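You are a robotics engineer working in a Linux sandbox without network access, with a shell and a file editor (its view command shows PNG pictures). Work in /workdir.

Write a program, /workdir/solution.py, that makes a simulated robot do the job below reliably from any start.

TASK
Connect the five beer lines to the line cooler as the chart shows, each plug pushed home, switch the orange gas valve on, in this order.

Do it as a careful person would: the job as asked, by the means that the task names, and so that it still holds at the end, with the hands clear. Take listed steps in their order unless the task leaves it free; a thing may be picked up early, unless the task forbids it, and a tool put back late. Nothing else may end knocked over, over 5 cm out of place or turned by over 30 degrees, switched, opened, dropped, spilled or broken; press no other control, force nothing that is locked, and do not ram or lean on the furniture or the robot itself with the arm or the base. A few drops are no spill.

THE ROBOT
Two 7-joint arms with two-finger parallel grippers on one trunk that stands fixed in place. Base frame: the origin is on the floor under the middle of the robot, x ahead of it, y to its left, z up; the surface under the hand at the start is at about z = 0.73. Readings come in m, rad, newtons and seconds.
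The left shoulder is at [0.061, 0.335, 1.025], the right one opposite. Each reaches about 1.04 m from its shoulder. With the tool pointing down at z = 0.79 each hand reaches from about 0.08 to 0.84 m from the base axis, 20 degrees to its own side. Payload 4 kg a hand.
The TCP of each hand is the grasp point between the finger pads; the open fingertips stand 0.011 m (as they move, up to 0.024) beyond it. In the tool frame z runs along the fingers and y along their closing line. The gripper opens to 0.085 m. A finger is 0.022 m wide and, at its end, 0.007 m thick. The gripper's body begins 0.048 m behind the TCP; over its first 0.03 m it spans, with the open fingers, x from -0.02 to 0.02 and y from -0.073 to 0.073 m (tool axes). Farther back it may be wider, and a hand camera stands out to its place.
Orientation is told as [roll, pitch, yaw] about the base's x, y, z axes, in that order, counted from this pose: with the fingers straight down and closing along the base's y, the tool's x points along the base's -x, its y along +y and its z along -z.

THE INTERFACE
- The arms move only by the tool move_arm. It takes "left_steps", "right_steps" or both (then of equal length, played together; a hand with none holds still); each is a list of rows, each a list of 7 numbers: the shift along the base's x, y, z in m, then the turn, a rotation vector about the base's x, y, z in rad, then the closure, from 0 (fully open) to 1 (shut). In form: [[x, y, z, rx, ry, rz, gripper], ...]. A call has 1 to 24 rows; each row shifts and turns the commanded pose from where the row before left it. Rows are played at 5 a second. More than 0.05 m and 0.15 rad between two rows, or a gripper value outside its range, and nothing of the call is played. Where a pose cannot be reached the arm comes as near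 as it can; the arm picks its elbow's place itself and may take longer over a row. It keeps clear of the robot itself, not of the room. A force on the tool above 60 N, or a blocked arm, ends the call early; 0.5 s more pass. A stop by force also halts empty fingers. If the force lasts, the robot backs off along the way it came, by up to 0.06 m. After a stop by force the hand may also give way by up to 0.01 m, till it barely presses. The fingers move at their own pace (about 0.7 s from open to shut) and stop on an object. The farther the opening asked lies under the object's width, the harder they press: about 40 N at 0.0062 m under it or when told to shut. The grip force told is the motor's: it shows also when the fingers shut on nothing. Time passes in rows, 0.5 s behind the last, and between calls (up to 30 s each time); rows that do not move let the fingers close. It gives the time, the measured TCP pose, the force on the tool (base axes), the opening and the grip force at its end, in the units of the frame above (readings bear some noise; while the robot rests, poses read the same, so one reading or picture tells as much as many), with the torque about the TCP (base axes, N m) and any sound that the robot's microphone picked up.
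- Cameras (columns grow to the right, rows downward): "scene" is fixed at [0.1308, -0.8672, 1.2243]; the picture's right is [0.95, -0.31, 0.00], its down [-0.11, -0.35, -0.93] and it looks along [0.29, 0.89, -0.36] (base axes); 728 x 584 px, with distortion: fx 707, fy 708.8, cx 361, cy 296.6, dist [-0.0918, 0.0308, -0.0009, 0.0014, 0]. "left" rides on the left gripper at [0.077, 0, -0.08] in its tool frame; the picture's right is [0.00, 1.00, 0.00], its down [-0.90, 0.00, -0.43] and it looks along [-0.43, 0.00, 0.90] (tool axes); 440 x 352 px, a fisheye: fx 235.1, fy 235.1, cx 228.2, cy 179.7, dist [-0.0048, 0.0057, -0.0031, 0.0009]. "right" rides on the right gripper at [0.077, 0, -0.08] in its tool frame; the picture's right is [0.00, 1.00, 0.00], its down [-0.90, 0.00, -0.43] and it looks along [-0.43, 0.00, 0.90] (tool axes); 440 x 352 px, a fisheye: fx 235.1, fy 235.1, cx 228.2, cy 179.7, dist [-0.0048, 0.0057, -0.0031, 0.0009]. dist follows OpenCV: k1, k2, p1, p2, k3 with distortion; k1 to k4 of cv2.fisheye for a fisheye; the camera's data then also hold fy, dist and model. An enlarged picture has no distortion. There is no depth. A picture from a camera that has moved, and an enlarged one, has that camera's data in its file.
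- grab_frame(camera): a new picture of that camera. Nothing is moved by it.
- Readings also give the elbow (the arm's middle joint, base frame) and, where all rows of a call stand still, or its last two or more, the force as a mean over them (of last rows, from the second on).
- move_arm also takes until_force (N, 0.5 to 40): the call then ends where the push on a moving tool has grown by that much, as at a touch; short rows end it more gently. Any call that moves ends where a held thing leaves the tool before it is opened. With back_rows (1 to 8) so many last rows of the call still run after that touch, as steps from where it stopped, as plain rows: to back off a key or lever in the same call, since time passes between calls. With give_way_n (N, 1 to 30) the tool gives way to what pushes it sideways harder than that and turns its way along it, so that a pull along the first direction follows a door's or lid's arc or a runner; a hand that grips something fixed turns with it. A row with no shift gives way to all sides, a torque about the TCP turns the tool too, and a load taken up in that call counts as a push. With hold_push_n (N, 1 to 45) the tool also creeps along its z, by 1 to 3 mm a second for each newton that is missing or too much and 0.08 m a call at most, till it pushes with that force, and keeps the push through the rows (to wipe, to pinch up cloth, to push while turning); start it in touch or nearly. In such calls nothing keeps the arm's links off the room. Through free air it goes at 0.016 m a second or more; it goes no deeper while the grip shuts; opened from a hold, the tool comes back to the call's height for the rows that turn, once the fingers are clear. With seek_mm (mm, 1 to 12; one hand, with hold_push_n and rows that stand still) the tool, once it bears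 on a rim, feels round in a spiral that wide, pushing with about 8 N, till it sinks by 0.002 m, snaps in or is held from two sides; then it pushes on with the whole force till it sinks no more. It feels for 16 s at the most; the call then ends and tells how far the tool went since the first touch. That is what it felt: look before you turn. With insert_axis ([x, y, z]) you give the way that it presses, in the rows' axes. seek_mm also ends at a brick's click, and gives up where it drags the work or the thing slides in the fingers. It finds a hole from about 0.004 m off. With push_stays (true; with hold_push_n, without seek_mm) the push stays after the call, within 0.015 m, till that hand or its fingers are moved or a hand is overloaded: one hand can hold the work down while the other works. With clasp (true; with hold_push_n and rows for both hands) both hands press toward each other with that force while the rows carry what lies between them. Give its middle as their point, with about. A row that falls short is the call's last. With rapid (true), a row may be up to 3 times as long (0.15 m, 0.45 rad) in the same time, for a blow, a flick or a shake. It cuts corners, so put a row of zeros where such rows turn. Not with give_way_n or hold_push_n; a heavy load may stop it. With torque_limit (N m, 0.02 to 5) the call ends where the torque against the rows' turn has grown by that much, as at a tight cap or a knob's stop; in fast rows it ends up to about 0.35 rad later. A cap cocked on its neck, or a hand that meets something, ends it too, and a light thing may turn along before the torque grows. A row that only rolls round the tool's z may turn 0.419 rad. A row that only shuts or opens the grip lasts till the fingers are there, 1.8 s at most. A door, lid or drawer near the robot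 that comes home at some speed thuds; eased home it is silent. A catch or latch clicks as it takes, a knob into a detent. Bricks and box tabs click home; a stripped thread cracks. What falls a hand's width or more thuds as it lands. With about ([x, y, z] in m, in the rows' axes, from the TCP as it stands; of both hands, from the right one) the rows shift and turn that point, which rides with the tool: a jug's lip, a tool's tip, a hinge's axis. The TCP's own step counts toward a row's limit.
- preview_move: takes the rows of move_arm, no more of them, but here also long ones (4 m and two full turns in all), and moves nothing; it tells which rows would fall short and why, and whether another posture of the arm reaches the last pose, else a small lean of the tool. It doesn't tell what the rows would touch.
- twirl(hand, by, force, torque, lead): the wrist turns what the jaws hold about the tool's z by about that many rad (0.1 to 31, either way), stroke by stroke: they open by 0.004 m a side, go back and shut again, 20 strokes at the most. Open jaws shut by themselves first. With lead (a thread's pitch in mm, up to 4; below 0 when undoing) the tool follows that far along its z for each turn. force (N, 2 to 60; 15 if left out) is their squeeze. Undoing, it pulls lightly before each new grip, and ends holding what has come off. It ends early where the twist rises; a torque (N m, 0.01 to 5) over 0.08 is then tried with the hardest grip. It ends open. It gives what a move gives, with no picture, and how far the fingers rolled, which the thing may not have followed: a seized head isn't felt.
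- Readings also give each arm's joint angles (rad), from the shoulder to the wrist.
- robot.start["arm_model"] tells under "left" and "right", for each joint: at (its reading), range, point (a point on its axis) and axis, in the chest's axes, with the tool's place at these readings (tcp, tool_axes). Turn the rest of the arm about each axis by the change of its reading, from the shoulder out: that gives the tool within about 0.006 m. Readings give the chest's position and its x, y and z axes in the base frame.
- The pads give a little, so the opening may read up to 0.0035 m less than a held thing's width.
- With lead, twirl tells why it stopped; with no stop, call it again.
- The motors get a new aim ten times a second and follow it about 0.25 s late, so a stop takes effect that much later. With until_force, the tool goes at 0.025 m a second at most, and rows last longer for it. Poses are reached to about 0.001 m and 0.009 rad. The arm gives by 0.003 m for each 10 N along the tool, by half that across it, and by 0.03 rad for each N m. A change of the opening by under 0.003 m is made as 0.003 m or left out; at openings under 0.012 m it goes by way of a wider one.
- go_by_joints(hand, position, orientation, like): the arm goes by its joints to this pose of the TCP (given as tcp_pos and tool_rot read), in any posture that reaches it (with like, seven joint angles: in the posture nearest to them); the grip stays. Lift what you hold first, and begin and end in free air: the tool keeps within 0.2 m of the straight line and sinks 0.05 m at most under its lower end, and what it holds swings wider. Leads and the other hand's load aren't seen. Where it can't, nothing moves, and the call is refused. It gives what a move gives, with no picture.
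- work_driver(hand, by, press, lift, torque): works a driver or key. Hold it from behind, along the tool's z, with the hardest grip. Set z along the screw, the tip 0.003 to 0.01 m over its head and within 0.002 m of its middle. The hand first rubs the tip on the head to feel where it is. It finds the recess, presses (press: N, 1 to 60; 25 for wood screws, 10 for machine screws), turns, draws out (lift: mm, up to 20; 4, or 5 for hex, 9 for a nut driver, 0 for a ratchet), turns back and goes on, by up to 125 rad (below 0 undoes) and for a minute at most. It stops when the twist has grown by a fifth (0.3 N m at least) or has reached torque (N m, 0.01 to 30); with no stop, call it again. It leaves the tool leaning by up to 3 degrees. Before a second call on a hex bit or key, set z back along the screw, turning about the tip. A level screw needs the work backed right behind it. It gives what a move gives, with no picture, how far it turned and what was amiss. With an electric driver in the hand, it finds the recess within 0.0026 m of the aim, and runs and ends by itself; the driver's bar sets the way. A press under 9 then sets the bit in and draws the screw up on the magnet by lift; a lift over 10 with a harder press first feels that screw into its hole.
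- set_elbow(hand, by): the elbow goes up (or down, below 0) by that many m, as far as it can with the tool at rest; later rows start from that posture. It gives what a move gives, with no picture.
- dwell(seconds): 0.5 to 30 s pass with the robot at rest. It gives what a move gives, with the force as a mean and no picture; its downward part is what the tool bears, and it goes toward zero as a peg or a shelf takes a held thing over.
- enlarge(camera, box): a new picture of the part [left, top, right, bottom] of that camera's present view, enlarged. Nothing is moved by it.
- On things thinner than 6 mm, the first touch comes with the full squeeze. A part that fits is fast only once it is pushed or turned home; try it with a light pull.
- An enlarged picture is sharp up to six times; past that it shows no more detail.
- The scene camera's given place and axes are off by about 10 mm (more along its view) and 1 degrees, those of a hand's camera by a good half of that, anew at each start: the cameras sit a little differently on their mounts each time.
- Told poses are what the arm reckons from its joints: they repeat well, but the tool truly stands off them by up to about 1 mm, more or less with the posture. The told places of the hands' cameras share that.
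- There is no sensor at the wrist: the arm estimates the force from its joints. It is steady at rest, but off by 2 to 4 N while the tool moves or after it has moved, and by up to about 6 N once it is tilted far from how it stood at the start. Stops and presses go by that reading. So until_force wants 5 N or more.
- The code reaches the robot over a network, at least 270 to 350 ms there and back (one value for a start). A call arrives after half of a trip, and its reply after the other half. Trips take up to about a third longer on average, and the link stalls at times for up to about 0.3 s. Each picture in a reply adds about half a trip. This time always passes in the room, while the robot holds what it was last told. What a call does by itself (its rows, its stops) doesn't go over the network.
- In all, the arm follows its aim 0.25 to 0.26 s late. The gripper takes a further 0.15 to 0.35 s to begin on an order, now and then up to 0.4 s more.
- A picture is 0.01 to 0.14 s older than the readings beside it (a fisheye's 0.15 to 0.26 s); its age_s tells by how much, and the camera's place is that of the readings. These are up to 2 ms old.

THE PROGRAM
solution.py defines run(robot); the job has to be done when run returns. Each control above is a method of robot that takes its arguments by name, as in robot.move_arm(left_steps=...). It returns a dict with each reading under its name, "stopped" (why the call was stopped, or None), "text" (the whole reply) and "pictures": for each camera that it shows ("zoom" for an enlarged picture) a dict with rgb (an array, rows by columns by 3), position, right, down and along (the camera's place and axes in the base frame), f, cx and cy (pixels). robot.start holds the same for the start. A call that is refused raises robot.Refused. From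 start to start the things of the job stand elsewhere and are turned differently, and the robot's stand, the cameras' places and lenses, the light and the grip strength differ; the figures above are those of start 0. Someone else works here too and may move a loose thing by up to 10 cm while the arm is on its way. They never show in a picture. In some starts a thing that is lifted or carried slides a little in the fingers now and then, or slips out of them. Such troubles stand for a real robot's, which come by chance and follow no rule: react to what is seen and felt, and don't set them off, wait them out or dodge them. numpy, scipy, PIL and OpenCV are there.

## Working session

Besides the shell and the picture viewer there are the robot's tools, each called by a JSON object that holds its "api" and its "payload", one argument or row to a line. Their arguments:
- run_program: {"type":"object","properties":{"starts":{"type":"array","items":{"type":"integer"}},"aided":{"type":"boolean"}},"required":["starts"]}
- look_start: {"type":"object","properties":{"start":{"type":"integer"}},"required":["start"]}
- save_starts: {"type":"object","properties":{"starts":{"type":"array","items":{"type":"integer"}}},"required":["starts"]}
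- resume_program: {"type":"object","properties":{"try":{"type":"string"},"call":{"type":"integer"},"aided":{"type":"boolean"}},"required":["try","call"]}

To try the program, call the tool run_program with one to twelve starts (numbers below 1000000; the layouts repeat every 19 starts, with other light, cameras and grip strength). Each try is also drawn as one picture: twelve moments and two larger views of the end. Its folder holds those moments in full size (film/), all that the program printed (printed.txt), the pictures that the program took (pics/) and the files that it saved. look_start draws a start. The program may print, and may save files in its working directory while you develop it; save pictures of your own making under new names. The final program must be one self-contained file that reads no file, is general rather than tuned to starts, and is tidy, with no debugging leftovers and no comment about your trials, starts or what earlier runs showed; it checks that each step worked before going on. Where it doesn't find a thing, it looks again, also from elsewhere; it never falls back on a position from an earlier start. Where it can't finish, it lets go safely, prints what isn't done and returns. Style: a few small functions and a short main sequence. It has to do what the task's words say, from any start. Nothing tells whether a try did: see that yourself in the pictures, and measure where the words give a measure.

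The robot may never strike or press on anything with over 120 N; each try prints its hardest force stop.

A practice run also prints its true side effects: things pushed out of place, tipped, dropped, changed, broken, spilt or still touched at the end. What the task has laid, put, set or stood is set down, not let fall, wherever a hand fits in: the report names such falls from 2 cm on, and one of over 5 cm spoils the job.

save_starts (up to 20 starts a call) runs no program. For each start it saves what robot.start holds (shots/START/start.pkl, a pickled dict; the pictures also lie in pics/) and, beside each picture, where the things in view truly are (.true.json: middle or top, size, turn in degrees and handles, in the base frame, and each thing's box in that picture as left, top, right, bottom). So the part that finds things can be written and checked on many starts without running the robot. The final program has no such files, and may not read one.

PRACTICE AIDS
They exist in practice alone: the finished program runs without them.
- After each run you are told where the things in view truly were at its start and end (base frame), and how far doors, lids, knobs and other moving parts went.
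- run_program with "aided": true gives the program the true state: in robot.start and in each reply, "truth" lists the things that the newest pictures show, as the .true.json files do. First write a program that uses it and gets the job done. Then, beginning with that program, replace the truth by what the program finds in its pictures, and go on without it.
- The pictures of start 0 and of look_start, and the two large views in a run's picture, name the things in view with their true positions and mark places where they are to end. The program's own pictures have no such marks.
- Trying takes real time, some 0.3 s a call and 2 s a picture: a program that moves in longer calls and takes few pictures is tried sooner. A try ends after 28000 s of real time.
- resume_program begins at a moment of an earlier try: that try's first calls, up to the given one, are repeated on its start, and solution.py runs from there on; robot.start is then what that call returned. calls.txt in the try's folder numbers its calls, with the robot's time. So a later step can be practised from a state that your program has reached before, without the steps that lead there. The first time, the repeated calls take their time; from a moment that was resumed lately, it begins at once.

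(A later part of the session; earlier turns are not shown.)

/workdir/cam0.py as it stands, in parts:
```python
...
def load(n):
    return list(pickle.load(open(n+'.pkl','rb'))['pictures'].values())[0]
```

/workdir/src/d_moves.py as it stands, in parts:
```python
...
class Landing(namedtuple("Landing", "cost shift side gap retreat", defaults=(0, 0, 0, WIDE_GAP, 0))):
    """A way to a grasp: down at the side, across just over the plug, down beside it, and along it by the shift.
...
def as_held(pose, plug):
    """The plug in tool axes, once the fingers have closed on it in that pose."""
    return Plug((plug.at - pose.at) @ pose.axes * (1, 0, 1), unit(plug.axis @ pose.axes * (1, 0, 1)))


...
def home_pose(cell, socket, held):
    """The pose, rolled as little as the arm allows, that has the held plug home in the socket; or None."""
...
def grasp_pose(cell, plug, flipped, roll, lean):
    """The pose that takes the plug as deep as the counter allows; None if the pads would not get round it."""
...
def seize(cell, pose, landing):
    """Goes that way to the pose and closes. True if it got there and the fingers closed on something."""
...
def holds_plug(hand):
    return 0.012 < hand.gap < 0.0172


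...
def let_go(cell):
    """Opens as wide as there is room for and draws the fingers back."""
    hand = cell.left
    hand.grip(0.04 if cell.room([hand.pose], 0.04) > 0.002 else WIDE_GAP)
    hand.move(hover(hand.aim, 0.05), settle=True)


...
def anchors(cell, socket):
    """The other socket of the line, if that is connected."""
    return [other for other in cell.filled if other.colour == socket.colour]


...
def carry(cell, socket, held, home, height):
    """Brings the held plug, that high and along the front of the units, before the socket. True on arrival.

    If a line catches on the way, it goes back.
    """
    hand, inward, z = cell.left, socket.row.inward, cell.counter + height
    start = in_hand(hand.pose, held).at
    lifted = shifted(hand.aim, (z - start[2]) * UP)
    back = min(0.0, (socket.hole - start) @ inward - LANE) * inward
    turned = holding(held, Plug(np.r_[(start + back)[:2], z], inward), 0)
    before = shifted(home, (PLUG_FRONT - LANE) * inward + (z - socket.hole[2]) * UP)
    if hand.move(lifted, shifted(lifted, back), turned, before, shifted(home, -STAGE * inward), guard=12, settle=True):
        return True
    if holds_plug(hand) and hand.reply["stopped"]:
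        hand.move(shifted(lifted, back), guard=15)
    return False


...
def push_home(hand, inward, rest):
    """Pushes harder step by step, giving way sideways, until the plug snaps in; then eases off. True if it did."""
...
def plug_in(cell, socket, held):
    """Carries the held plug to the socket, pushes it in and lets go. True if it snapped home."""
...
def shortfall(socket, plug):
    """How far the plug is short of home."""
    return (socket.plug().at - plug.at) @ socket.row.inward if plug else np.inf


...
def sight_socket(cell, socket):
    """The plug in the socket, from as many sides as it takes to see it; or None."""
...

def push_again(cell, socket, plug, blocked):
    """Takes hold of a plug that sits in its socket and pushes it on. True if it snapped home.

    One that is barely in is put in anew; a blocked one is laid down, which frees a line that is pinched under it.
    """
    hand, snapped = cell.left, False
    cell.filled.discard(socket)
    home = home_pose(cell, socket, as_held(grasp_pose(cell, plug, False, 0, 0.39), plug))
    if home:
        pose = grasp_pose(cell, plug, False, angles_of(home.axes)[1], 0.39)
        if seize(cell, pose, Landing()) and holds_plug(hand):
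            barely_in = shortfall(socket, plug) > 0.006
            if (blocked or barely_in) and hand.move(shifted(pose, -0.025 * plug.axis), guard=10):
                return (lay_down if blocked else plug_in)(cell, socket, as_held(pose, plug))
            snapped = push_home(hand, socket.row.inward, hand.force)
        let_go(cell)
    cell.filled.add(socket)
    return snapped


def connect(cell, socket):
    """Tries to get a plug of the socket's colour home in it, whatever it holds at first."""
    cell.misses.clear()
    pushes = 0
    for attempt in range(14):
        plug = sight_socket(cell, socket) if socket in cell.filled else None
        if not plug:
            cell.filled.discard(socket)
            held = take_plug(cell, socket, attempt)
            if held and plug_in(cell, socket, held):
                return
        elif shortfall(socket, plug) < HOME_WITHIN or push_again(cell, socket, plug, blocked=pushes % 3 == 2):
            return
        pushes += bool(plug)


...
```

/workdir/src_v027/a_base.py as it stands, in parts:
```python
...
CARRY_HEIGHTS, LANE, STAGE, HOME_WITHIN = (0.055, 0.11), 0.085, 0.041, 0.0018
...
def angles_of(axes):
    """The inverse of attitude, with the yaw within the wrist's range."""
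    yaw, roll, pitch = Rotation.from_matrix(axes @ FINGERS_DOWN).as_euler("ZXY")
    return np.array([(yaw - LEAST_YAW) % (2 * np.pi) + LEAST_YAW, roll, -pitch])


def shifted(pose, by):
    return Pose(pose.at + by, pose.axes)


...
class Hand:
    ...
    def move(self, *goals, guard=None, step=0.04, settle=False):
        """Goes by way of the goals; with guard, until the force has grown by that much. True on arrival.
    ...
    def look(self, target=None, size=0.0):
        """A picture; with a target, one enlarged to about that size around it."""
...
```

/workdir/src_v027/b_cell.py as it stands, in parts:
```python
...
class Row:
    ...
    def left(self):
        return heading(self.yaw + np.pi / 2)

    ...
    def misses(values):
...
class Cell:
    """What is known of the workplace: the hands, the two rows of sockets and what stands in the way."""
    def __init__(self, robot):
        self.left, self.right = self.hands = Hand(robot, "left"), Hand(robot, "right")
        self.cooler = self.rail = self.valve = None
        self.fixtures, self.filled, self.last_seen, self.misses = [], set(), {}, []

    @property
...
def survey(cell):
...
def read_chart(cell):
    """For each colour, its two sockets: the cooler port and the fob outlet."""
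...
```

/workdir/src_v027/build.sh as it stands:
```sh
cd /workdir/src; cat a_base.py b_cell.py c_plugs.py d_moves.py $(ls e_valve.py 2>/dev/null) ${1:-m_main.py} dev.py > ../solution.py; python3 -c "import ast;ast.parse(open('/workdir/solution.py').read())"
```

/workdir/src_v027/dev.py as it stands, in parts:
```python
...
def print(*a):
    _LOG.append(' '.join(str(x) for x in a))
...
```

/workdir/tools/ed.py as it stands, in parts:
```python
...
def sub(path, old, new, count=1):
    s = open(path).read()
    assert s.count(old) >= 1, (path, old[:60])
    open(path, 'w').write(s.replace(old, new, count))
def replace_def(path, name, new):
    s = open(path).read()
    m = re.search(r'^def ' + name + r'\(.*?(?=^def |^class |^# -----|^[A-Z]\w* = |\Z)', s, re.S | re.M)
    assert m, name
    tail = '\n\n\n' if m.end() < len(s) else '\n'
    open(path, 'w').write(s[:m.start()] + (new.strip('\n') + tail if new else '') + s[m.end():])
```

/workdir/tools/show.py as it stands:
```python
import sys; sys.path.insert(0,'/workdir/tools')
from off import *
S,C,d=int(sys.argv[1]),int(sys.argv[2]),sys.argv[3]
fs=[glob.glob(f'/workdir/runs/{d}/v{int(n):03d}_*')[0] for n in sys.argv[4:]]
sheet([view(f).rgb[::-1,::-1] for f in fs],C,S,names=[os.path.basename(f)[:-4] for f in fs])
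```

View /workdir/v/a.png

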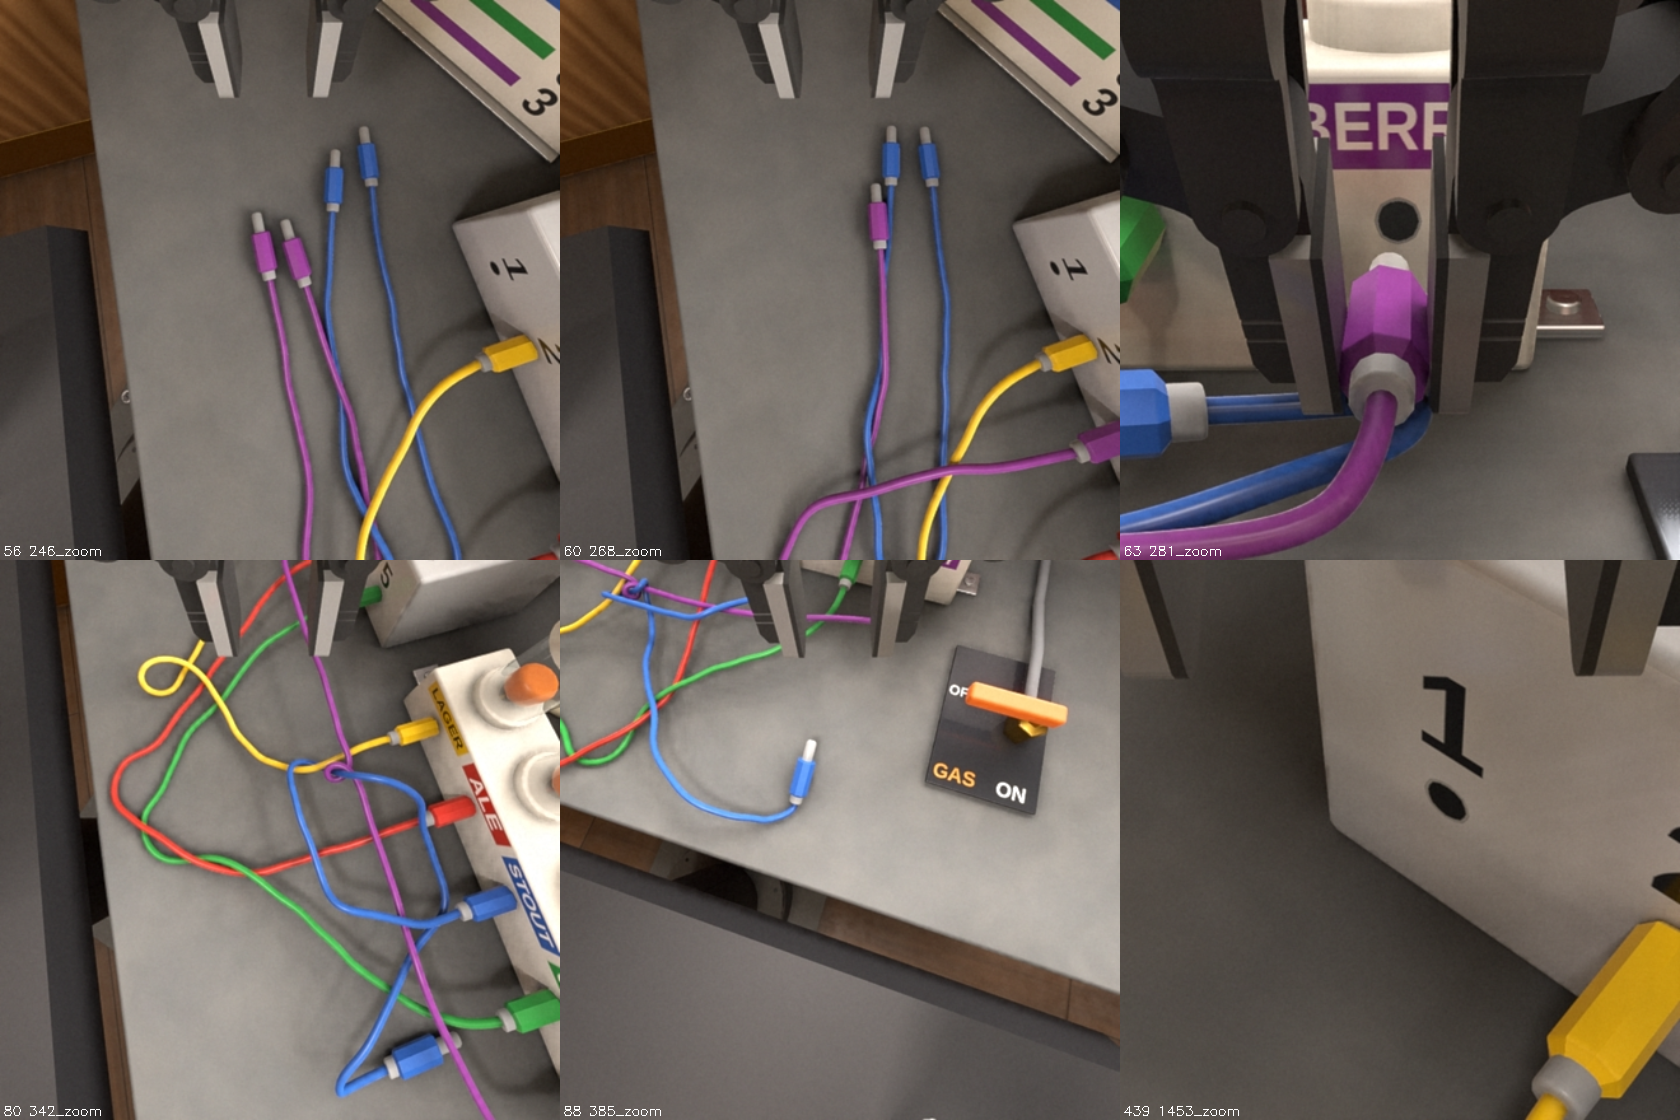

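```bash
cd /workdir; cat tools/resume.py; cat src/m_survey.py; cat tools/ed.py; sed -n 270,335p runs/028_start119/calls.txt | tr '\n' ';'; cat runs/028_start119/pics/342_zoom.json | cut -c1-600
```

```text
"""resume.py RUNDIR VIEWNUM [sockets to do]: builds a solution.py that goes on from the moment of that view."""
import sys,glob,pickle,re,os,subprocess,base64,numpy as np
run,n=sys.argv[1],int(sys.argv[2]); count=int(sys.argv[3]) if len(sys.argv)>3 else 99
f=glob.glob(f'/workdir/runs/{run}/v{n:03d}_*')[0]; d=pickle.load(open(f,'rb'))
k=int(run.split('start')[1]); p=f'/workdir/runs/{run}/start_info.pkl'
S=pickle.load(open(p if os.path.exists(p) else f'/workdir/shots/{k%19}/start.pkl','rb'))
pics={h:dict(f=S['pictures'][h]['f'],cx=S['pictures'][h]['cx'],cy=S['pictures'][h]['cy'],shape=S['pictures'][h].get('shape') or S['pictures'][h]['rgb'].shape) for h in ('left','right')}
blob=base64.b64encode(pickle.dumps((d['cell'],S['arm_model'],pics))).decode()
open('/workdir/src/m_resume.py','w').write(f'''

def run(robot):
    import base64
    s, model, pics = _pk.loads(base64.b64decode("{blob}"))
    robot.start.update(arm_model=model, pictures={{h: dict(p, rgb=np.zeros(p['shape'])) for h, p in pics.items()}})
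    robot.start.setdefault('chest position', [0, 0, 1.0247])
    c = cell = Cell(robot)
    c.cooler, c.rail = [Row(*r) for r in s['rows']]; c.fixtures = [Box(*b) for b in s['fixtures']]
    c.filled = {{Socket(c.rail if r else c.cooler, n, col) for r, n, col in s['filled']}}; c.last_seen = s['last_seen']; c.valve = Valve(*s['valve'])
    for h, m, sh in zip(c.hands, s['mounts'], s['shoulders']): h.mount = m; h.shoulder = sh
    c.left.opening = WIDE_GAP; park(cell)
    lines = {{col: (Socket(c.cooler, p, col), Socket(c.rail, i, col)) for i, (col, p) in enumerate(zip(COLOURS, (1, 3, 0, 4, 2)))}}
    try:
        half = [col for col in lines if sum(x in c.filled for x in lines[col]) == 1]
        for col in half:
            for x in lines[col]:
                if x not in c.filled: print('=== SOCKET', col, x.hole); connect(cell, x)
        if {count} > 1:
            connect_lines(cell, {{col: l for col, l in lines.items() if l[0] not in c.filled}})
            check_lines(cell, lines); switch_on(cell)
        print('SUCCESS')
    except CannotFinish as e:
        print('FAILED', e)
    unwind(cell); cell.travel(cell.left, ready(cell.left))
''')
subprocess.run(['sh','/workdir/src/build.sh','m_resume.py'])
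print([l for l in open(f'/workdir/runs/{run}/log.txt') if f'PIC v{n:03d}_' in l])


def run(robot):
    cell = Cell(robot)
    survey(cell)
    for r in (cell.cooler, cell.rail): print('ROW', r.middle, r.yaw, [(h.name[0], len(n), round(float(np.abs(v.project(r.holes[n])-p).max()),1)) for h,v,n,p in r.sightings])
    print('MOUNT', [h.mount for h in cell.hands])
    s = read_chart(cell)
    print('WIRING', [(x.colour, int(x.number)) for x in s], cell.fixtures[0].at)
    for hand, y in zip(cell.hands, (0.15, -0.27)):
        cell.use(hand)
        hand.travel(facing(cell.cooler.middle + (-0.12, y, -0.03), attitude(0, lean=-0.3), 0.31)); hand.look()
        hand.look(cell.cooler.middle + (-0.13, y+0.03, -0.03), 0.3)
    hand.travel(facing(cell.rail.middle + (-0.1, -0.2, 0), attitude(0, lean=0), 0.3)); hand.look()
import re
def sub(path, old, new, count=1):
    s = open(path).read()
    assert s.count(old) >= 1, (path, old[:60])
    open(path, 'w').write(s.replace(old, new, count))
def replace_def(path, name, new):
    s = open(path).read()
    m = re.search(r'^def ' + name + r'\(.*?(?=^def |^class |^# -----|^[A-Z]\w* = |\Z)', s, re.S | re.M)
    assert m, name
    tail = '\n\n\n' if m.end() < len(s) else '\n'
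    open(path, 'w').write(s[:m.start()] + (new.strip('\n') + tail if new else '') + s[m.end():])
270 705.6 s move_arm;271 706.7 s move_arm;272 707.8 s move_arm;273 708.8 s move_arm;274 709.9 s move_arm;275 711.0 s move_arm;276 712.0 s move_arm;277 713.1 s move_arm;278 714.4 s move_arm;279 716.5 s move_arm;280 718.2 s move_arm;281 722.5 s move_arm;282 722.9 s enlarge;283 724.4 s grab_frame;284 727.8 s move_arm;285 728.2 s enlarge;286 730.0 s grab_frame;287 734.1 s move_arm;288 734.5 s enlarge;289 735.9 s grab_frame;290 739.2 s move_arm;291 739.5 s enlarge;292 741.1 s grab_frame;293 745.9 s move_arm;294 746.2 s enlarge;295 749.3 s grab_frame;296 754.3 s move_arm;297 754.7 s enlarge;298 761.3 s move_arm;299 761.6 s enlarge;300 765.9 s move_arm;301 770.0 s move_arm;302 771.3 s move_arm;303 773.2 s move_arm;304 773.6 s enlarge;305 776.4 s move_arm;306 799.7 s move_arm;307 820.2 s move_arm;308 843.6 s move_arm;309 864.0 s move_arm;310 865.1 s move_arm;311 865.5 s grab_frame;312 869.4 s move_arm;313 874.5 s move_arm;314 876.4 s move_arm;315 878.1 s move_arm;316 882.5 s move_arm;317 882.9 s enlarge;318 888.4 s move_arm;319 888.7 s enlarge;320 892.1 s move_arm;321 896.2 s move_arm;322 898.2 s move_arm;323 898.6 s enlarge;324 922.3 s move_arm;325 942.6 s move_arm;326 965.6 s move_arm;327 985.6 s move_arm;328 986.7 s move_arm;329 987.0 s grab_frame;330 991.0 s move_arm;331 996.0 s move_arm;332 998.4 s move_arm;333 1000.0 s move_arm;334 1003.1 s move_arm;335 1003.5 s enlarge;{"position": [0.3474, -0.0086, 1.0309], "right": [-0.9624, 0.2718, 0.002], "down": [0.2606, 0.9204, 0.2914], "along": [0.0773, 0.2809, -0.9566], "f": 281.5, "cx": 219.2, "cy": 326.2, "age_s": 0.219}
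```

```bash
cd /workdir; python3 - <<'E'
import sys; sys.path.insert(0,'tools')
from ed import *
p='src/d_moves.py'
replace_def(p,'push_again','''
def seize_seated(cell, socket, plug):
    """Closes the fingers on a plug that sits in the socket. Gives their pose, or None if they don't hold it."""
    cell.filled.discard(socket)
    home = home_pose(cell, socket, as_held(grasp_pose(cell, plug, False, 0, 0.39), plug))
    pose = home and grasp_pose(cell, plug, False, angles_of(home.axes)[1], 0.39)
    return pose if pose and seize(cell, pose, Landing()) and holds_plug(cell.left) else None


def push_again(cell, socket, plug, blocked):
    """Takes hold of a plug that sits in its socket and pushes it on. True if it snapped home.

    One that is barely in is put in anew; a blocked one is laid down, which frees a line that is pinched under it.
    """
    hand, snapped = cell.left, False
    if pose := seize_seated(cell, socket, plug):
        barely_in = shortfall(socket, plug) > 0.006
        if (blocked or barely_in) and hand.move(shifted(pose, -0.025 * plug.axis), guard=10):
            return (lay_down if blocked else plug_in)(cell, socket, as_held(pose, plug))
        snapped = push_home(hand, socket.row.inward, hand.force)
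    let_go(cell)
    cell.filled.add(socket)
    return snapped


def swap_ends(cell, socket):
    """Unplugs the line's connected end and brings that one to the socket, which unhooks a line that is caught.

    Gives the socket that is to be filled next.
    """
    hand, cell.snags = cell.left, 0
    for anchor in anchors(cell, socket):
        plug = sight_socket(cell, anchor) or anchor.plug()
        pose = seize_seated(cell, anchor, plug)
        if pose and hand.move(shifted(pose, -0.03 * plug.axis), guard=40) and holds_plug(hand):
            return anchor if plug_in(cell, socket, as_held(pose, plug)) else socket
        let_go(cell)
        cell.filled.add(anchor)
    return socket
''')
sub(p,'''    cell.misses.clear()
    pushes = 0
    for attempt in range(14):
''','''    cell.misses.clear()
    cell.snags = pushes = 0
    for attempt in range(14):
        if cell.snags >= 2 * len(CARRY_HEIGHTS):
            socket = swap_ends(cell, socket)
            print('NOTE swapped', socket)  # DEV
''')
sub(p,'''    if holds_plug(hand) and hand.reply["stopped"]:
        hand.move(shifted(lifted, back), guard=15)
''','''    if holds_plug(hand) and hand.reply["stopped"]:
        cell.snags += 1
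        hand.move(shifted(lifted, back), guard=15)
''')
sub('src/b_cell.py','''        self.fixtures, self.filled, self.last_seen, self.misses = [], set(), {}, []
''','''        self.fixtures, self.filled, self.last_seen = [], set(), {}
        self.misses, self.snags = [], 0
''')
open('src/m_survey.py','w').write('''

def run(robot):
    cell = Cell(robot)
    survey(cell)
    read_chart(cell)
    cell.left.look()
''')
E
sh src/build.sh m_survey.py
```

```text
(no output)
```

{"api": "run_program", "payload": {
  "starts": [119],
  "aided": true
}}

```text
start 119: the program ran to its end; ended at 75 s after 39 calls; force stops 0; side effects: none; picture: runs/029_start119/film.png
truly, at the start (base frame, m): yellow line middle [0.36, 0.253, 0.738]; yellow plug middle [0.243, 0.356, 0.738], turned 60.0 degrees; yellow plug middle [0.263, 0.374, 0.739], turned 7.0 degrees; red line middle [0.248, -0.137, 0.733]; red plug middle [0.271, 0.019, 0.737], turned -9.0 degrees; red plug middle [0.306, 0.01, 0.737], turned 161.0 degrees; blue line middle [0.381, 0.29, 0.734]; blue plug middle [0.396, 0.435, 0.737], turned 158.0 degrees; blue plug middle [0.431, 0.449, 0.737], turned 167.0 degrees; green line middle [0.425, -0.125, 0.733]; green plug middle [0.412, 0.027, 0.737], turned -175.0 degrees; green plug middle [0.448, 0.033, 0.737], turned 12.0 degrees; purple line middle [0.327, 0.239, 0.734]; purple plug middle [0.324, 0.401, 0.737], turned 172.0 degrees; purple plug middle [0.347, 0.388, 0.738], turned -44.0 degrees; orange gas valve middle [0.372, -0.311, 0.784], turned to 0.0 degrees (shut 0.0, open 90.0)
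truly, at the end (base frame, m): yellow line middle [0.36, 0.253, 0.738]; yellow plug middle [0.243, 0.356, 0.738], turned 60.0 degrees; yellow plug middle [0.263, 0.374, 0.739], turned 7.0 degrees; red line middle [0.248, -0.137, 0.733]; red plug middle [0.271, 0.019, 0.737], turned -9.0 degrees; red plug middle [0.306, 0.01, 0.737], turned 161.0 degrees; blue line middle [0.381, 0.29, 0.734]; blue plug middle [0.396, 0.435, 0.737], turned 158.0 degrees; blue plug middle [0.431, 0.449, 0.737], turned 167.0 degrees; green line middle [0.425, -0.125, 0.733]; green plug middle [0.412, 0.027, 0.737], turned -175.0 degrees; green plug middle [0.448, 0.033, 0.737], turned 12.0 degrees; purple line middle [0.327, 0.239, 0.734]; purple plug middle [0.324, 0.401, 0.737], turned 172.0 degrees; purple plug middle [0.347, 0.388, 0.738], turned -44.0 degrees; orange gas valve middle [0.372, -0.311, 0.784], turned to 0.0 degrees (shut 0.0, open 90.0)
truly, parts that move: orange gas valve turns from 0 (shut) to 90 (open) degrees: 0 at the start, 0 to 0 on the way, 0 at the end

takes 0 rims 0 heard []
```

```bash
cd /workdir; ls runs/029_start119/*.pkl | tail -2; python3 - <<'E'
import pickle,glob,numpy as np
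f=sorted(glob.glob('/workdir/runs/029_start119/v*.pkl'))[-1]
d=pickle.load(open(f,'rb'))
cols=['yellow','red','blue','green','purple']
d['cell']['filled']=[(True,i,c) for i,c in enumerate(cols)]+[(False,p,c) for p,c in zip((1,3,0,4,2),cols) if c!='blue']
d['cell']['last_seen']={'blue':np.array([0.4,-0.15,0.737])}
pickle.dump(d,open(f,'wb')); print(f)
E
N=$(ls runs/029_start119/v*.pkl | wc -l); python3 tools/resume.py 029_start119 $N 99
```

```text
runs/029_start119/v018_read_chart.pkl
runs/029_start119/v019_run.pkl
/workdir/runs/029_start119/v019_run.pkl
['  PIC v019_run call 39\n']
```

{"api": "resume_program", "payload": {
  "try": "028_start119",
  "call": 296,
  "aided": true
}}

```text
start 119: the program ran to its end; ended at 4710 s after 1290 calls; force stops 0; side effects: none; picture: runs/030_start119/film.png
truly, at the start (base frame, m): yellow line middle [0.36, 0.253, 0.738]; yellow plug middle [0.243, 0.356, 0.738], turned 60.0 degrees; yellow plug middle [0.263, 0.374, 0.739], turned 7.0 degrees; red line middle [0.248, -0.137, 0.733]; red plug middle [0.271, 0.019, 0.737], turned -9.0 degrees; red plug middle [0.306, 0.01, 0.737], turned 161.0 degrees; blue line middle [0.381, 0.29, 0.734]; blue plug middle [0.396, 0.435, 0.737], turned 158.0 degrees; blue plug middle [0.431, 0.449, 0.737], turned 167.0 degrees; green line middle [0.425, -0.125, 0.733]; green plug middle [0.412, 0.027, 0.737], turned -175.0 degrees; green plug middle [0.448, 0.033, 0.737], turned 12.0 degrees; purple line middle [0.327, 0.239, 0.734]; purple plug middle [0.324, 0.401, 0.737], turned 172.0 degrees; purple plug middle [0.347, 0.388, 0.738], turned -44.0 degrees; orange gas valve middle [0.372, -0.311, 0.784], turned to 0.0 degrees (shut 0.0, open 90.0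)
truly, at the end (base frame, m): yellow line middle [0.349, 0.14, 0.752]; yellow plug middle [0.466, 0.02, 0.77], turned 92.0 degrees; red line middle [0.325, 0.073, 0.744]; red plug middle [0.467, 0.19, 0.77], turned -30.0 degrees; red plug middle [0.467, -0.04, 0.77], turned -28.0 degrees; blue line middle [0.39, -0.047, 0.759]; blue plug middle [0.353, -0.111, 0.742], turned 150.0 degrees; blue plug middle [0.467, -0.1, 0.77], turned 91.0 degrees; green line middle [0.372, 0.035, 0.758]; green plug middle [0.467, 0.14, 0.77], turned 81.0 degrees; green plug middle [0.467, -0.16, 0.77], turned 87.0 degrees; purple line middle [0.402, 0.005, 0.772]; purple plug middle [0.467, 0.24, 0.77], turned 90.0 degrees; purple plug middle [0.466, -0.22, 0.77], turned -88.0 degrees; orange gas valve middle [0.372, -0.311, 0.784], turned to 0.0 degrees (shut 0.0, open 90.0); clear barrel middle [0.382, -0.68, 0.77], turned -90.0 degrees
truly, parts that move: orange gas valve turns from 0 (shut) to 90 (open) degrees: 0 at the start, 0 to 0 on the way, 0 at the end
REFUSED go_by_joints it found no way there; nothing moved
=== AMISS blue [0.4766 0.3405 0.7698]
=== AMISS blue [0.4766 0.3405 0.7698]
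=== AMISS blue [0.4766 0.3405 0.7698]
FAILED no plug is home in the blue line's cooler port
takes 90 rims 1 heard ['pop']
```

```bash
cd /workdir; python3 tools/digest.py 030_start119 2>&1 | cut -c1-260 | head -30; grep -n "swap_ends\|NOTE swapped\| carry " runs/030_start119/log.txt | cut -c1-260 | head -50
```

```text
=== SOCKET blue 0.340
 v1/c3 0.391,-0.179 y2 ci w(0,0,0,0.024,0.019) h STOP(carry) STOP(carry) LAY PULL[-0.06 -0.00 0. ]
 v5/c22 0.311,-0.156 y5 ci r-7.2 w(0,0,0,0.024,0.0) h STOP(carry) STOP(carry) LAY PULL[-0.03 -0.04 0. ] STOP(lay_down) blu+0.4[0.113] HEARD(pop in swap_ends) STOP(carry) STOP(carry) LAY PULL[-0.05 -0.02 0. ] REACH(let_go)
NOTE swapped the blue line's cooler port
 REACH(unwind)
 v11/c58 0.283,-0.074 y34 ci r3.5 w(0.06,0,0,0.024,0.041) h STOP(carry) STOP(carry) LAY PULL[ 0.01 -0.05 0. ]
NOTE swapped the blue line's cooler port
 v15/c77 0.263,-0.149 y-4 ERR[1, 1, -8] t114 ci z+3 r8.6 ERR[1, 1, -4] w(0,0,0,0.024,0.0) h[2, 0, 1]ERR[3, 0, -1] STOP(carry) STOP(carry) LAY PULL[0.00 0.05 0. ]
 v19/c96 0.227,-0.076 y-46 ERR[1, -1, -6] t109 ci z+4 r3.5 w(0.1,-0.024,0,0.024,0.057) gap4 LAY PULL[0.05 0.02 0. ]
 v22/c112 0.212,-0.052 y-59 ERR[0, 0, -6] t109 ci z+4 r6.9 w(0.21,0.012,-0.03,0.024,0.031) h[-15, 2, -5]ERR[5, -3, -3]-None LAY PULL[ 0.05 -0.07 0. ]
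 v26/c128 0.254,-0.100 y-29 ERR[0, 1, -6] t109 ci z+4 w(0.1,-0.024,0,0.024,0.053) gap4 LAY PULL[0.02 0.05 0. ] STOP(lay_down)
 v29/c142 0.369,-0.065 y27 ci r-5.4 w(0.31,0.012,0,0.024,0.031) h STOP(carry) STOP(carry) LAY PULL[-0.05 -0.02 0. ]
NOTE swapped the blue line's cooler port
 v33/c162 0.338,-0.086 y22 ERR[2, 0, -6] t95 ci z+5 r3.5 w(0.16,0.036,0,0.024,0.0) h[2, 1, -3]-None LAY PULL[-0.05 -0.02 0. ] STOP(pull)
 v37/c177 0.424,0.042 y-4 ERR[92, 48, -10] t76 CI-None
 v40/c184 0.307,-0.074 y25 ci z+4 r-15.0 w(0.14,-0.036,0,0.024,0.06) gap8 LAY PULL[-0.02 -0.05 0. ]
 v43/c198 0.301,-0.006 y-12 CI-None
 v45/c203 0.303,-0.070 y6 ERR[2, -1, -8] t61 CI-None HOLD [ 0.30 -0.07 0.73] [ 0. -4. 0.] gap4 PULL[-0.01 -0.05 0. ]
 v49/c218 0.321,-0.078 y3 ERR[2, 1, -6] t69 CI-None HOLD [ 0.32 -0.07 0.73] [0. 0. 0.] gap6 PULL[-0.03 -0.04 0. ]
=== SOCKET blue -0.09
 v53/c233 0.302,-0.073 y-26 ERR[4, 1, -12] t49 CI-None
 v55/c237 0.300,-0.075 y-17 ERR[2, 0, -12] t49 CI-None HOLD [ 0.27 -0.05 0.73] [12. -0. 0.] gap0 SEIZE-F
 v59/c250 0.324,-0.076 y0 ERR[6, 0, -10] t52 HOLD [ 0.32 -0.07 0.73] [-0. 6. 0.] gap3 PULL[-0.06 -0.00 0. ]
 v62/c264 0.304,-0.006 y-2 CI-None
 v66/c272(3 looks) 0.285,-0.082 y-29 ERR[-2, -4, -14] t41 HOLD [ 0.28 -0.08 0.73] [ 7. 13. 0.] gap3 PULL[-0.00 -0.05 0. ]
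 v69/c287 0.273,-0.065 y-59 ERR[0, 1, -6] t69 ci z+7 r-19.3 w(0.14,-0.036,0,0.024,0.06) gap3 LAY PULL[-0.01 0.05 0. ]
 v72/c302 0.323,-0.053 y12 HOLD [ 0.28 -0.06 0.73] [0. 0. 0.] gap3 PULL[-0.05 0.03 0. ]
 v75/c314 0.278,-0.036 y-25 ci w(0.07,-0.012,0,0.024,0.039) h[6, 1, 2]ERR[-3, 3, 3]-None LAY PULL[-0.00 -0.08 0. ]
 v79/c329 0.309,-0.070 y2 ci w(0.07,-0.012,0,0.024,0.043) h[12, 1, 1] h[12, 1, 0]-None LAY PULL[-0.02 0.05 0. ]
 v84/c347 0.411,-0.073 y45 ERR[6, -2, -28] t84 ci z+28 r-9.1 w(0.12,0,-0.03,0.024,0.043) gap0 SEIZE-F
24:   m11 801.7 carry l n20 [0.3797 0.301  0.8039] [0.01 0.19 0.32] e [-30.5 -35.6  15.9] F [ 1.4 -4.2 -2.2] 0.0147 sw 0.31 [-0.1  0.5 -0.6  2.5  1.7  0.6  1.1] stopped in row 17 (left hand): the force on the tool changed by as much as was asked; the  
25:   m12 821.8 carry l n13 [ 0.3617 -0.1766  0.8033] [0.02 0.   0.3 ] e [-1.7  2.6 -0.8] F [-0.1  5.4 -2.4] 0.0147 sw 0.63 [ 0.8  1.  -0.7  1.4  1.1  1.1  1.3]  
26:   m13 844.8 carry l n21 [0.3797 0.2971 0.8585] [0.   0.19 0.35] e [-30.5 -39.5  70.5] F [ 1.6 -2.3 -1.3] 0.0147 sw 0.26 [-0.2  0.3 -0.7  2.5  1.3  0.6  1.5] stopped in row 17 (left hand): the force on the tool changed by as much as was asked; the  
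27:   m14 864.8 carry l n12 [ 0.3617 -0.177   0.8591] [0.02 0.01 0.3 ] e [-1.7  2.2 -0.7] F [ 1.2  2.2 -3. ] 0.0147 sw 0.63 [ 0.8  0.9 -0.8  1.4  1.   1.2  1.3]  
55:   m29 923.6 carry l n21 [0.3798 0.3092 0.8036] [0.01 0.11 0.28] e [-32.1 -29.3  16. ] F [ 1.8 -1.9 -2. ] 0.0147 sw 0.22 [-0.1  0.5 -0.4  2.5  1.7  0.4  1.2] stopped in row 18 (left hand): the force on the tool changed by as much as was asked; the  
56:   m30 943.3 carry l n12 [ 0.3017 -0.1541  0.8026] [0.09 0.   0.23] e [-1.7  2.6 -1. ] F [ 1.9  4.  -2.5] 0.0147 sw 0.55 [ 0.8  0.9 -0.7  1.5  0.9  1.   1.2]  
57:   m31 966.0 carry l n22 [0.3767 0.3042 0.858 ] [0.   0.09 0.35] e [-35.2 -34.3  70.4] F [ 0.8 -2.8  0.4] 0.0147 sw 0.16 [-0.2  0.3 -0.5  2.5  1.3  0.3  1.7] stopped in row 18 (left hand): the force on the tool changed by as much as was asked; the  
58:   m32 985.8 carry l n12 [ 0.3022 -0.1539  0.8581] [0.09 0.01 0.22] e [-1.2  2.8 -1.7] F [-0.9  4.6 -1.4] 0.0147 sw 0.53 [ 0.8  0.8 -0.7  1.5  0.8  1.1  1.3]  
73:   m44 1014.9 swap_ends l n1 [ 0.4235 -0.0982  0.788 ] [0.   0.   0.38] e [0.4 0.5 0.3] F [0.5 1.2 0.4] 0.0147 sw 0.44   heard: pop
74:   m45 1033.1 carry l n18 [0.3829 0.2618 0.8015] [ 0.01 -0.25  0.26] e [-28.4 -83.6  15.2] F [ 1.5 -3.9 -1.4] 0.0147 sw 0.37 [-0.5  0.6 -0.7  2.5  2.3  0.1  0.8] stopped in row 14 (left hand): the force on the tool changed by as much as was asked; the  
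75:   m46 1048.3 carry l n10 [ 0.3826 -0.0969  0.8023] [-0.    0.    0.38] e [-0.6  1.9  0.2] F [-2.   4.6 -1.8] 0.0147 sw 0.45 [ 0.7  0.8 -0.6  1.7  1.1  0.9  1.1]  
76:   m47 1066.5 carry l n20 [0.382  0.2575 0.8576] [-0.   -0.23  0.33] e [-29.3 -87.9  71.3] F [ 1.  -2.5 -1.4] 0.0147 sw 0.14 [-0.4  0.3 -0.5  2.5  2.1 -0.1  1. ] stopped in row 14 (left hand): the force on the tool changed by as much as was asked; the  
77:   m48 1081.6 carry l n9 [ 0.3828 -0.0967  0.8558] [0.01 0.   0.38] e [-0.4  2.1 -1.3] F [ 0.1  5.  -1.7] 0.0147 sw -0.58 [ 1.7  0.8  0.9  1.7  2.7 -0.7 -0.7]  
85:NOTE swapped the blue line's cooler port
109:   m66 1148.9 carry l n23 [0.3748 0.3099 0.806 ] [0.01 0.2  0.3 ] e [-35.7 -26.5  16.7] F [ 0.9 -3.5  0.5] 0.0147 sw 0.21 [ 0.   0.5 -0.4  2.5  1.6  0.5  1.2] stopped in row 20 (left hand): the force on the tool changed by as much as was asked; the  
110:   m67 1167.3 carry l n11 [ 0.2379 -0.0994  0.8036] [0.57 0.01 0.41] e [-1.4  3.6 -0.9] F [1.2 4.2 0.8] 0.0147 sw 0.45 [ 1.1  0.9 -0.6  1.6  0.9  1.2  0.5]  
111:   m68 1188.0 carry l n24 [0.3627 0.2848 0.8597] [0.01 0.17 0.36] e [-47.8 -51.6  70.4] F [-1.4 -1.4 -1.5] 0.0147 sw 0.18 [-0.   0.3 -0.6  2.5  1.3  0.5  1.5] stopped in row 19 (left hand): the force on the tool changed by as much as was asked; the  
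112:   m69 1205.1 carry l n11 [ 0.2385 -0.1025  0.8599] [0.57 0.01 0.41] e [-0.8  0.5 -0.4] F [ 1.5  2.2 -0.9] 0.0147 sw 0.45 [ 1.1  0.8 -0.6  1.6  0.8  1.3  0.6]  
120:NOTE swapped the blue line's cooler port
141:   m84 1262.0 carry l n21 [0.3622 0.2639 0.8032] [ 0.   -0.16  0.22] e [-48.4 -80.   15.8] F [ 1.9 -4.  -0.4] 0.0147 sw 0.2 [-0.2  0.5 -0.4  2.5  2.   0.1  1. ] stopped in row 17 (left hand): the force on the tool changed by as much as was asked; the  
142:   m85 1279.9 carry l n11 [ 0.2495 -0.1462  0.7997] [-0.08  0.    0.5 ] e [-2.   2.3 -1.3] F [ 0.8  3.3 -1.9] 0.0147 sw 0.51 [ 1.1  0.9 -0.7  1.8  1.3  1.1  0.8]  
143:   m86 1301.2 carry l n22 [0.3605 0.2653 0.8575] [ 0.01 -0.16  0.28] e [-50.1 -78.6  70.1] F [-0.4  0.5 -2. ] 0.0147 sw 0.43 [-0.8  0.4 -1.1  2.5  1.2  0.3  1.8] stopped in row 17 (left hand): the force on the tool changed by as much as was asked; the  
144:   m87 1319.2 carry l n11 [ 0.2502 -0.1475  0.8569] [-0.08  0.    0.5 ] e [-1.3  1.  -0.7] F [ 2.1  1.8 -1.8] 0.0147 sw 0.6 [ 1.   0.8 -0.8  1.7  1.2  1.2  0.9]  
252:   m151 1497.5 carry l n21 [0.3639 0.1711 0.8044] [0.01 0.11 0.36] e [ -47.9 -165.6   16.6] F [ 1.7 -2.7 -2.3] 0.0147 sw 0.31 [ 0.3  0.6 -0.6  2.4  1.5  0.6  0.9] stopped in row 15 (left hand): the force on the tool changed by as much as was asked; the  
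253:   m152 1508.5 carry l n7 [ 0.3323 -0.0781  0.8024] [0.45 0.02 0.25] e [-1.8  3.4 -1.3] F [1.6 4.1 0.5] 0.0147 sw 0.49 [ 0.7  0.8 -0.6  1.7  0.9  1.   0.9]  
254:   m153 1526.0 carry l n22 [0.3701 0.2413 0.8574] [0.   0.15 0.35] e [-41.7 -95.4  69.6] F [ 1.3 -3.1 -2.4] 0.0147 sw 0.24 [ 0.   0.3 -0.7  2.4  1.2  0.6  1.4] stopped in row 16 (left hand): the force on the tool changed by as much as was asked; the  
255:   m154 1539.8 carry l n9 [ 0.3332 -0.0794  0.8597] [0.44 0.01 0.25] e [-0.9  2.1 -0.8] F [ 0.3  4.9 -2.5] 0.0147 sw 0.47 [ 0.7  0.8 -0.7  1.6  0.8  1.1  1. ]  
263:NOTE swapped the blue line's cooler port
587:   m338 2070.3 carry l n11 [ 0.4109 -0.0993  0.7899] [0.   0.   0.39] e [ 0.2  0.7 -0.1] F [-4.3  4.7 -0.2] 0.0147 sw 0.53 [ 0.7  0.9 -0.7  1.7  1.2  0.9  1.2]  
653:   m372 2176.9 carry l n29 [ 0.4098 -0.0997  0.7897] [ 3.14  0.01 -0.68] e [0.5 0.3 0.2] F [-2.9  4.   0. ] 0.0147 sw -0.02 [ 1.3  0.8  0.1  1.8 -1.9 -0.6  0.8]  
705:   m407 2260.9 carry l n10 [ 0.4456 -0.0993  0.7874] [-0.01  0.    0.31] e [33.   0.7  1.8] F [ 0.8  2.1 -2.1] 0.0147 sw 0.64 [ 0.5  1.  -0.8  1.6  1.2  1.   1.4] stopped in row 1 (left hand): the force on the tool changed by as much as was asked; the c 
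706:   m408 2264.2 carry l n2 [ 0.3876 -0.0995  0.8032] [-0.01 -0.    0.3 ] e [0.  0.6 0.7] F [ 0.1  3.2 -1. ] 0.0147 sw 0.61 [ 0.6  0.9 -0.8  1.7  1.1  1.   1.2]  
707:   m409 2271.6 carry l n11 [ 0.4127 -0.0995  0.7858] [ 0.01 -0.    0.58] e [0.1 0.5 0.2] F [-1.5  2.9 -0.8] 0.0147 sw 0.49 [ 0.8  0.9 -0.6  1.8  1.5  1.   0.8]  
801:   m463 2438.8 carry l n18 [0.3588 0.2735 0.8039] [0.01 0.19 0.29] e [-51.9 -63.2  16.2] F [ 1.7 -2.8 -1.1] 0.0147 sw 0.34 [ 0.   0.5 -0.6  2.5  1.6  0.6  1.1] stopped in row 14 (left hand): the force on the tool changed by as much as was asked; the  
802:   m464 2454.1 carry l n10 [ 0.2257 -0.06    0.8035] [0.01 0.   0.3 ] e [-0.9  2.8 -0.1] F [ 2.1  3.2 -1.6] 0.0147 sw 0.57 [ 0.8  0.8 -0.8  2.   1.1  0.9  0.8]  
803:   m465 2472.0 carry l n19 [0.3536 0.2634 0.8577] [0.   0.16 0.34] e [-57.1 -73.3  70. ] F [ 0.7 -4.3 -2.6] 0.0147 sw 0.3 [-0.2  0.4 -0.8  2.5  1.3  0.6  1.4] stopped in row 14 (left hand): the force on the tool changed by as much as was asked; the  
804:   m466 2486.9 carry l n9 [ 0.2253 -0.0602  0.8594] [0.01 0.01 0.31] e [-1.3  2.6  0.4] F [-0.5  3.7 -1.4] 0.0147 sw 0.56 [ 0.8  0.7 -0.9  1.9  1.   1.   0.9]  
1204:   m690 3137.1 carry l n15 [ 0.4114 -0.1009  0.7872] [0.   0.   0.39] e [-0.1 -0.9 -0.9] F [-1.   1.6  2. ] 0.0147 sw 0.78 [ 0.5  1.  -0.9  1.7  1.4  1.1  1.1]  
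```

```bash
cd /workdir; python3 tools/show.py 560 3 030_start119 1 8 9 10 11 15
```

```text
(no output)
```

View /workdir/v/a.png

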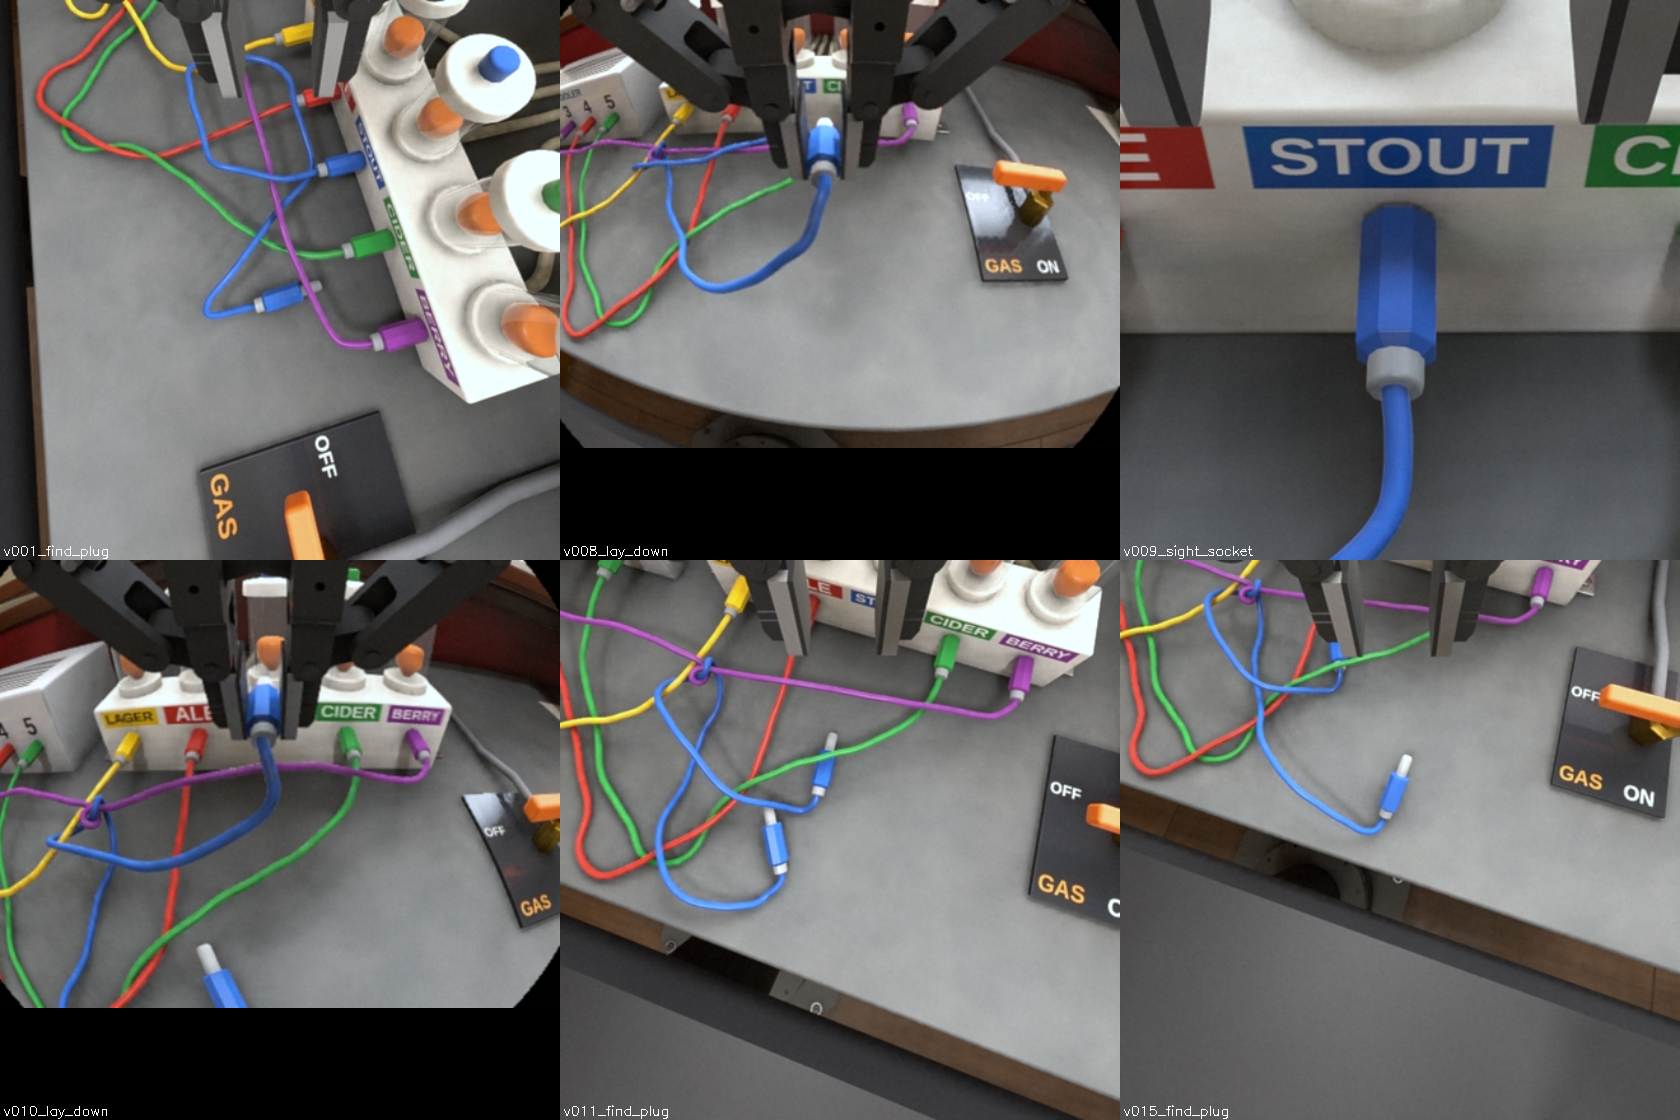

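```bash
cd /workdir; cp src/d_moves.py /tmp/d_moves_swap.py; cp src_v027/d_moves.py src/d_moves.py; python3 - <<'E'
import sys; sys.path.insert(0,'tools')
from ed import *
p='src/d_moves.py'
sub(p,'''    cell.misses.clear()
    pushes = 0
    for attempt in range(14):
''','''    cell.misses.clear()
    cell.snags = pushes = 0
    for attempt in range(4):
''')
sub(p,'''    if hand.move(lifted, shifted(lifted, back), turned, before, shifted(home, -STAGE * inward), guard=12, settle=True):
        return True
    if holds_plug(hand) and hand.reply["stopped"]:
''','''    way = lifted, shifted(lifted, back), turned, before, shifted(home, -STAGE * inward)
    if hand.move(*way, guard=min(12 + 6 * (cell.snags // 2), 24), settle=True):
        return True
    if holds_plug(hand) and hand.reply["stopped"]:
        cell.snags += 1
''')
E
python3 tools/resume.py 029_start119 19 1
```

```text
['  PIC v019_run call 39\n']
```

{"api": "resume_program", "payload": {
  "try": "028_start119",
  "call": 296,
  "aided": true
}}

```text
start 119: the program ran to its end; ended at 958 s after 45 calls; force stops 0; side effects: none; picture: runs/031_start119/film.png
truly, at the start (base frame, m): yellow line middle [0.36, 0.253, 0.738]; yellow plug middle [0.243, 0.356, 0.738], turned 60.0 degrees; yellow plug middle [0.263, 0.374, 0.739], turned 7.0 degrees; red line middle [0.248, -0.137, 0.733]; red plug middle [0.271, 0.019, 0.737], turned -9.0 degrees; red plug middle [0.306, 0.01, 0.737], turned 161.0 degrees; blue line middle [0.381, 0.29, 0.734]; blue plug middle [0.396, 0.435, 0.737], turned 158.0 degrees; blue plug middle [0.431, 0.449, 0.737], turned 167.0 degrees; green line middle [0.425, -0.125, 0.733]; green plug middle [0.412, 0.027, 0.737], turned -175.0 degrees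; green plug middle [0.448, 0.033, 0.737], turned 12.0 degrees; purple line middle [0.327, 0.239, 0.734]; purple plug middle [0.324, 0.401, 0.737], turned 172.0 degrees; purple plug middle [0.347, 0.388, 0.738], turned -44.0 degrees; orange gas valve middle [0.372, -0.311, 0.784], turned to 0.0 degrees (shut 0.0, open 90.0)
truly, at the end (base frame, m): yellow line middle [0.366, 0.154, 0.753]; yellow plug middle [0.467, 0.29, 0.77], turned -94.0 degrees; yellow plug middle [0.466, 0.021, 0.77], turned 90.0 degrees; red line middle [0.326, 0.052, 0.746]; red plug middle [0.467, 0.19, 0.77], turned -32.0 degrees; red plug middle [0.467, -0.04, 0.77], turned -38.0 degrees; blue line middle [0.413, 0.103, 0.775]; blue plug middle [0.467, 0.34, 0.77], turned -86.0 degrees; blue plug middle [0.467, -0.099, 0.77], turned -92.0 degrees; green line middle [0.336, 0.004, 0.747]; green plug middle [0.467, 0.14, 0.77], turned 86.0 degrees; green plug middle [0.467, -0.16, 0.77], turned 81.0 degrees; purple line middle [0.413, 0.023, 0.781]; purple plug middle [0.467, 0.24, 0.77], turned 139.0 degrees; purple plug middle [0.467, -0.219, 0.77], turned -93.0 degrees; orange gas valve middle [0.372, -0.311, 0.784], turned to 0.0 degrees (shut 0.0, open 90.0)
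truly, parts that move: orange gas valve turns from 0 (shut) to 90 (open) degrees: 0 at the start, 0 to 0 on the way, 0 at the end
SUCCESS
takes 2 rims 0 heard []
```

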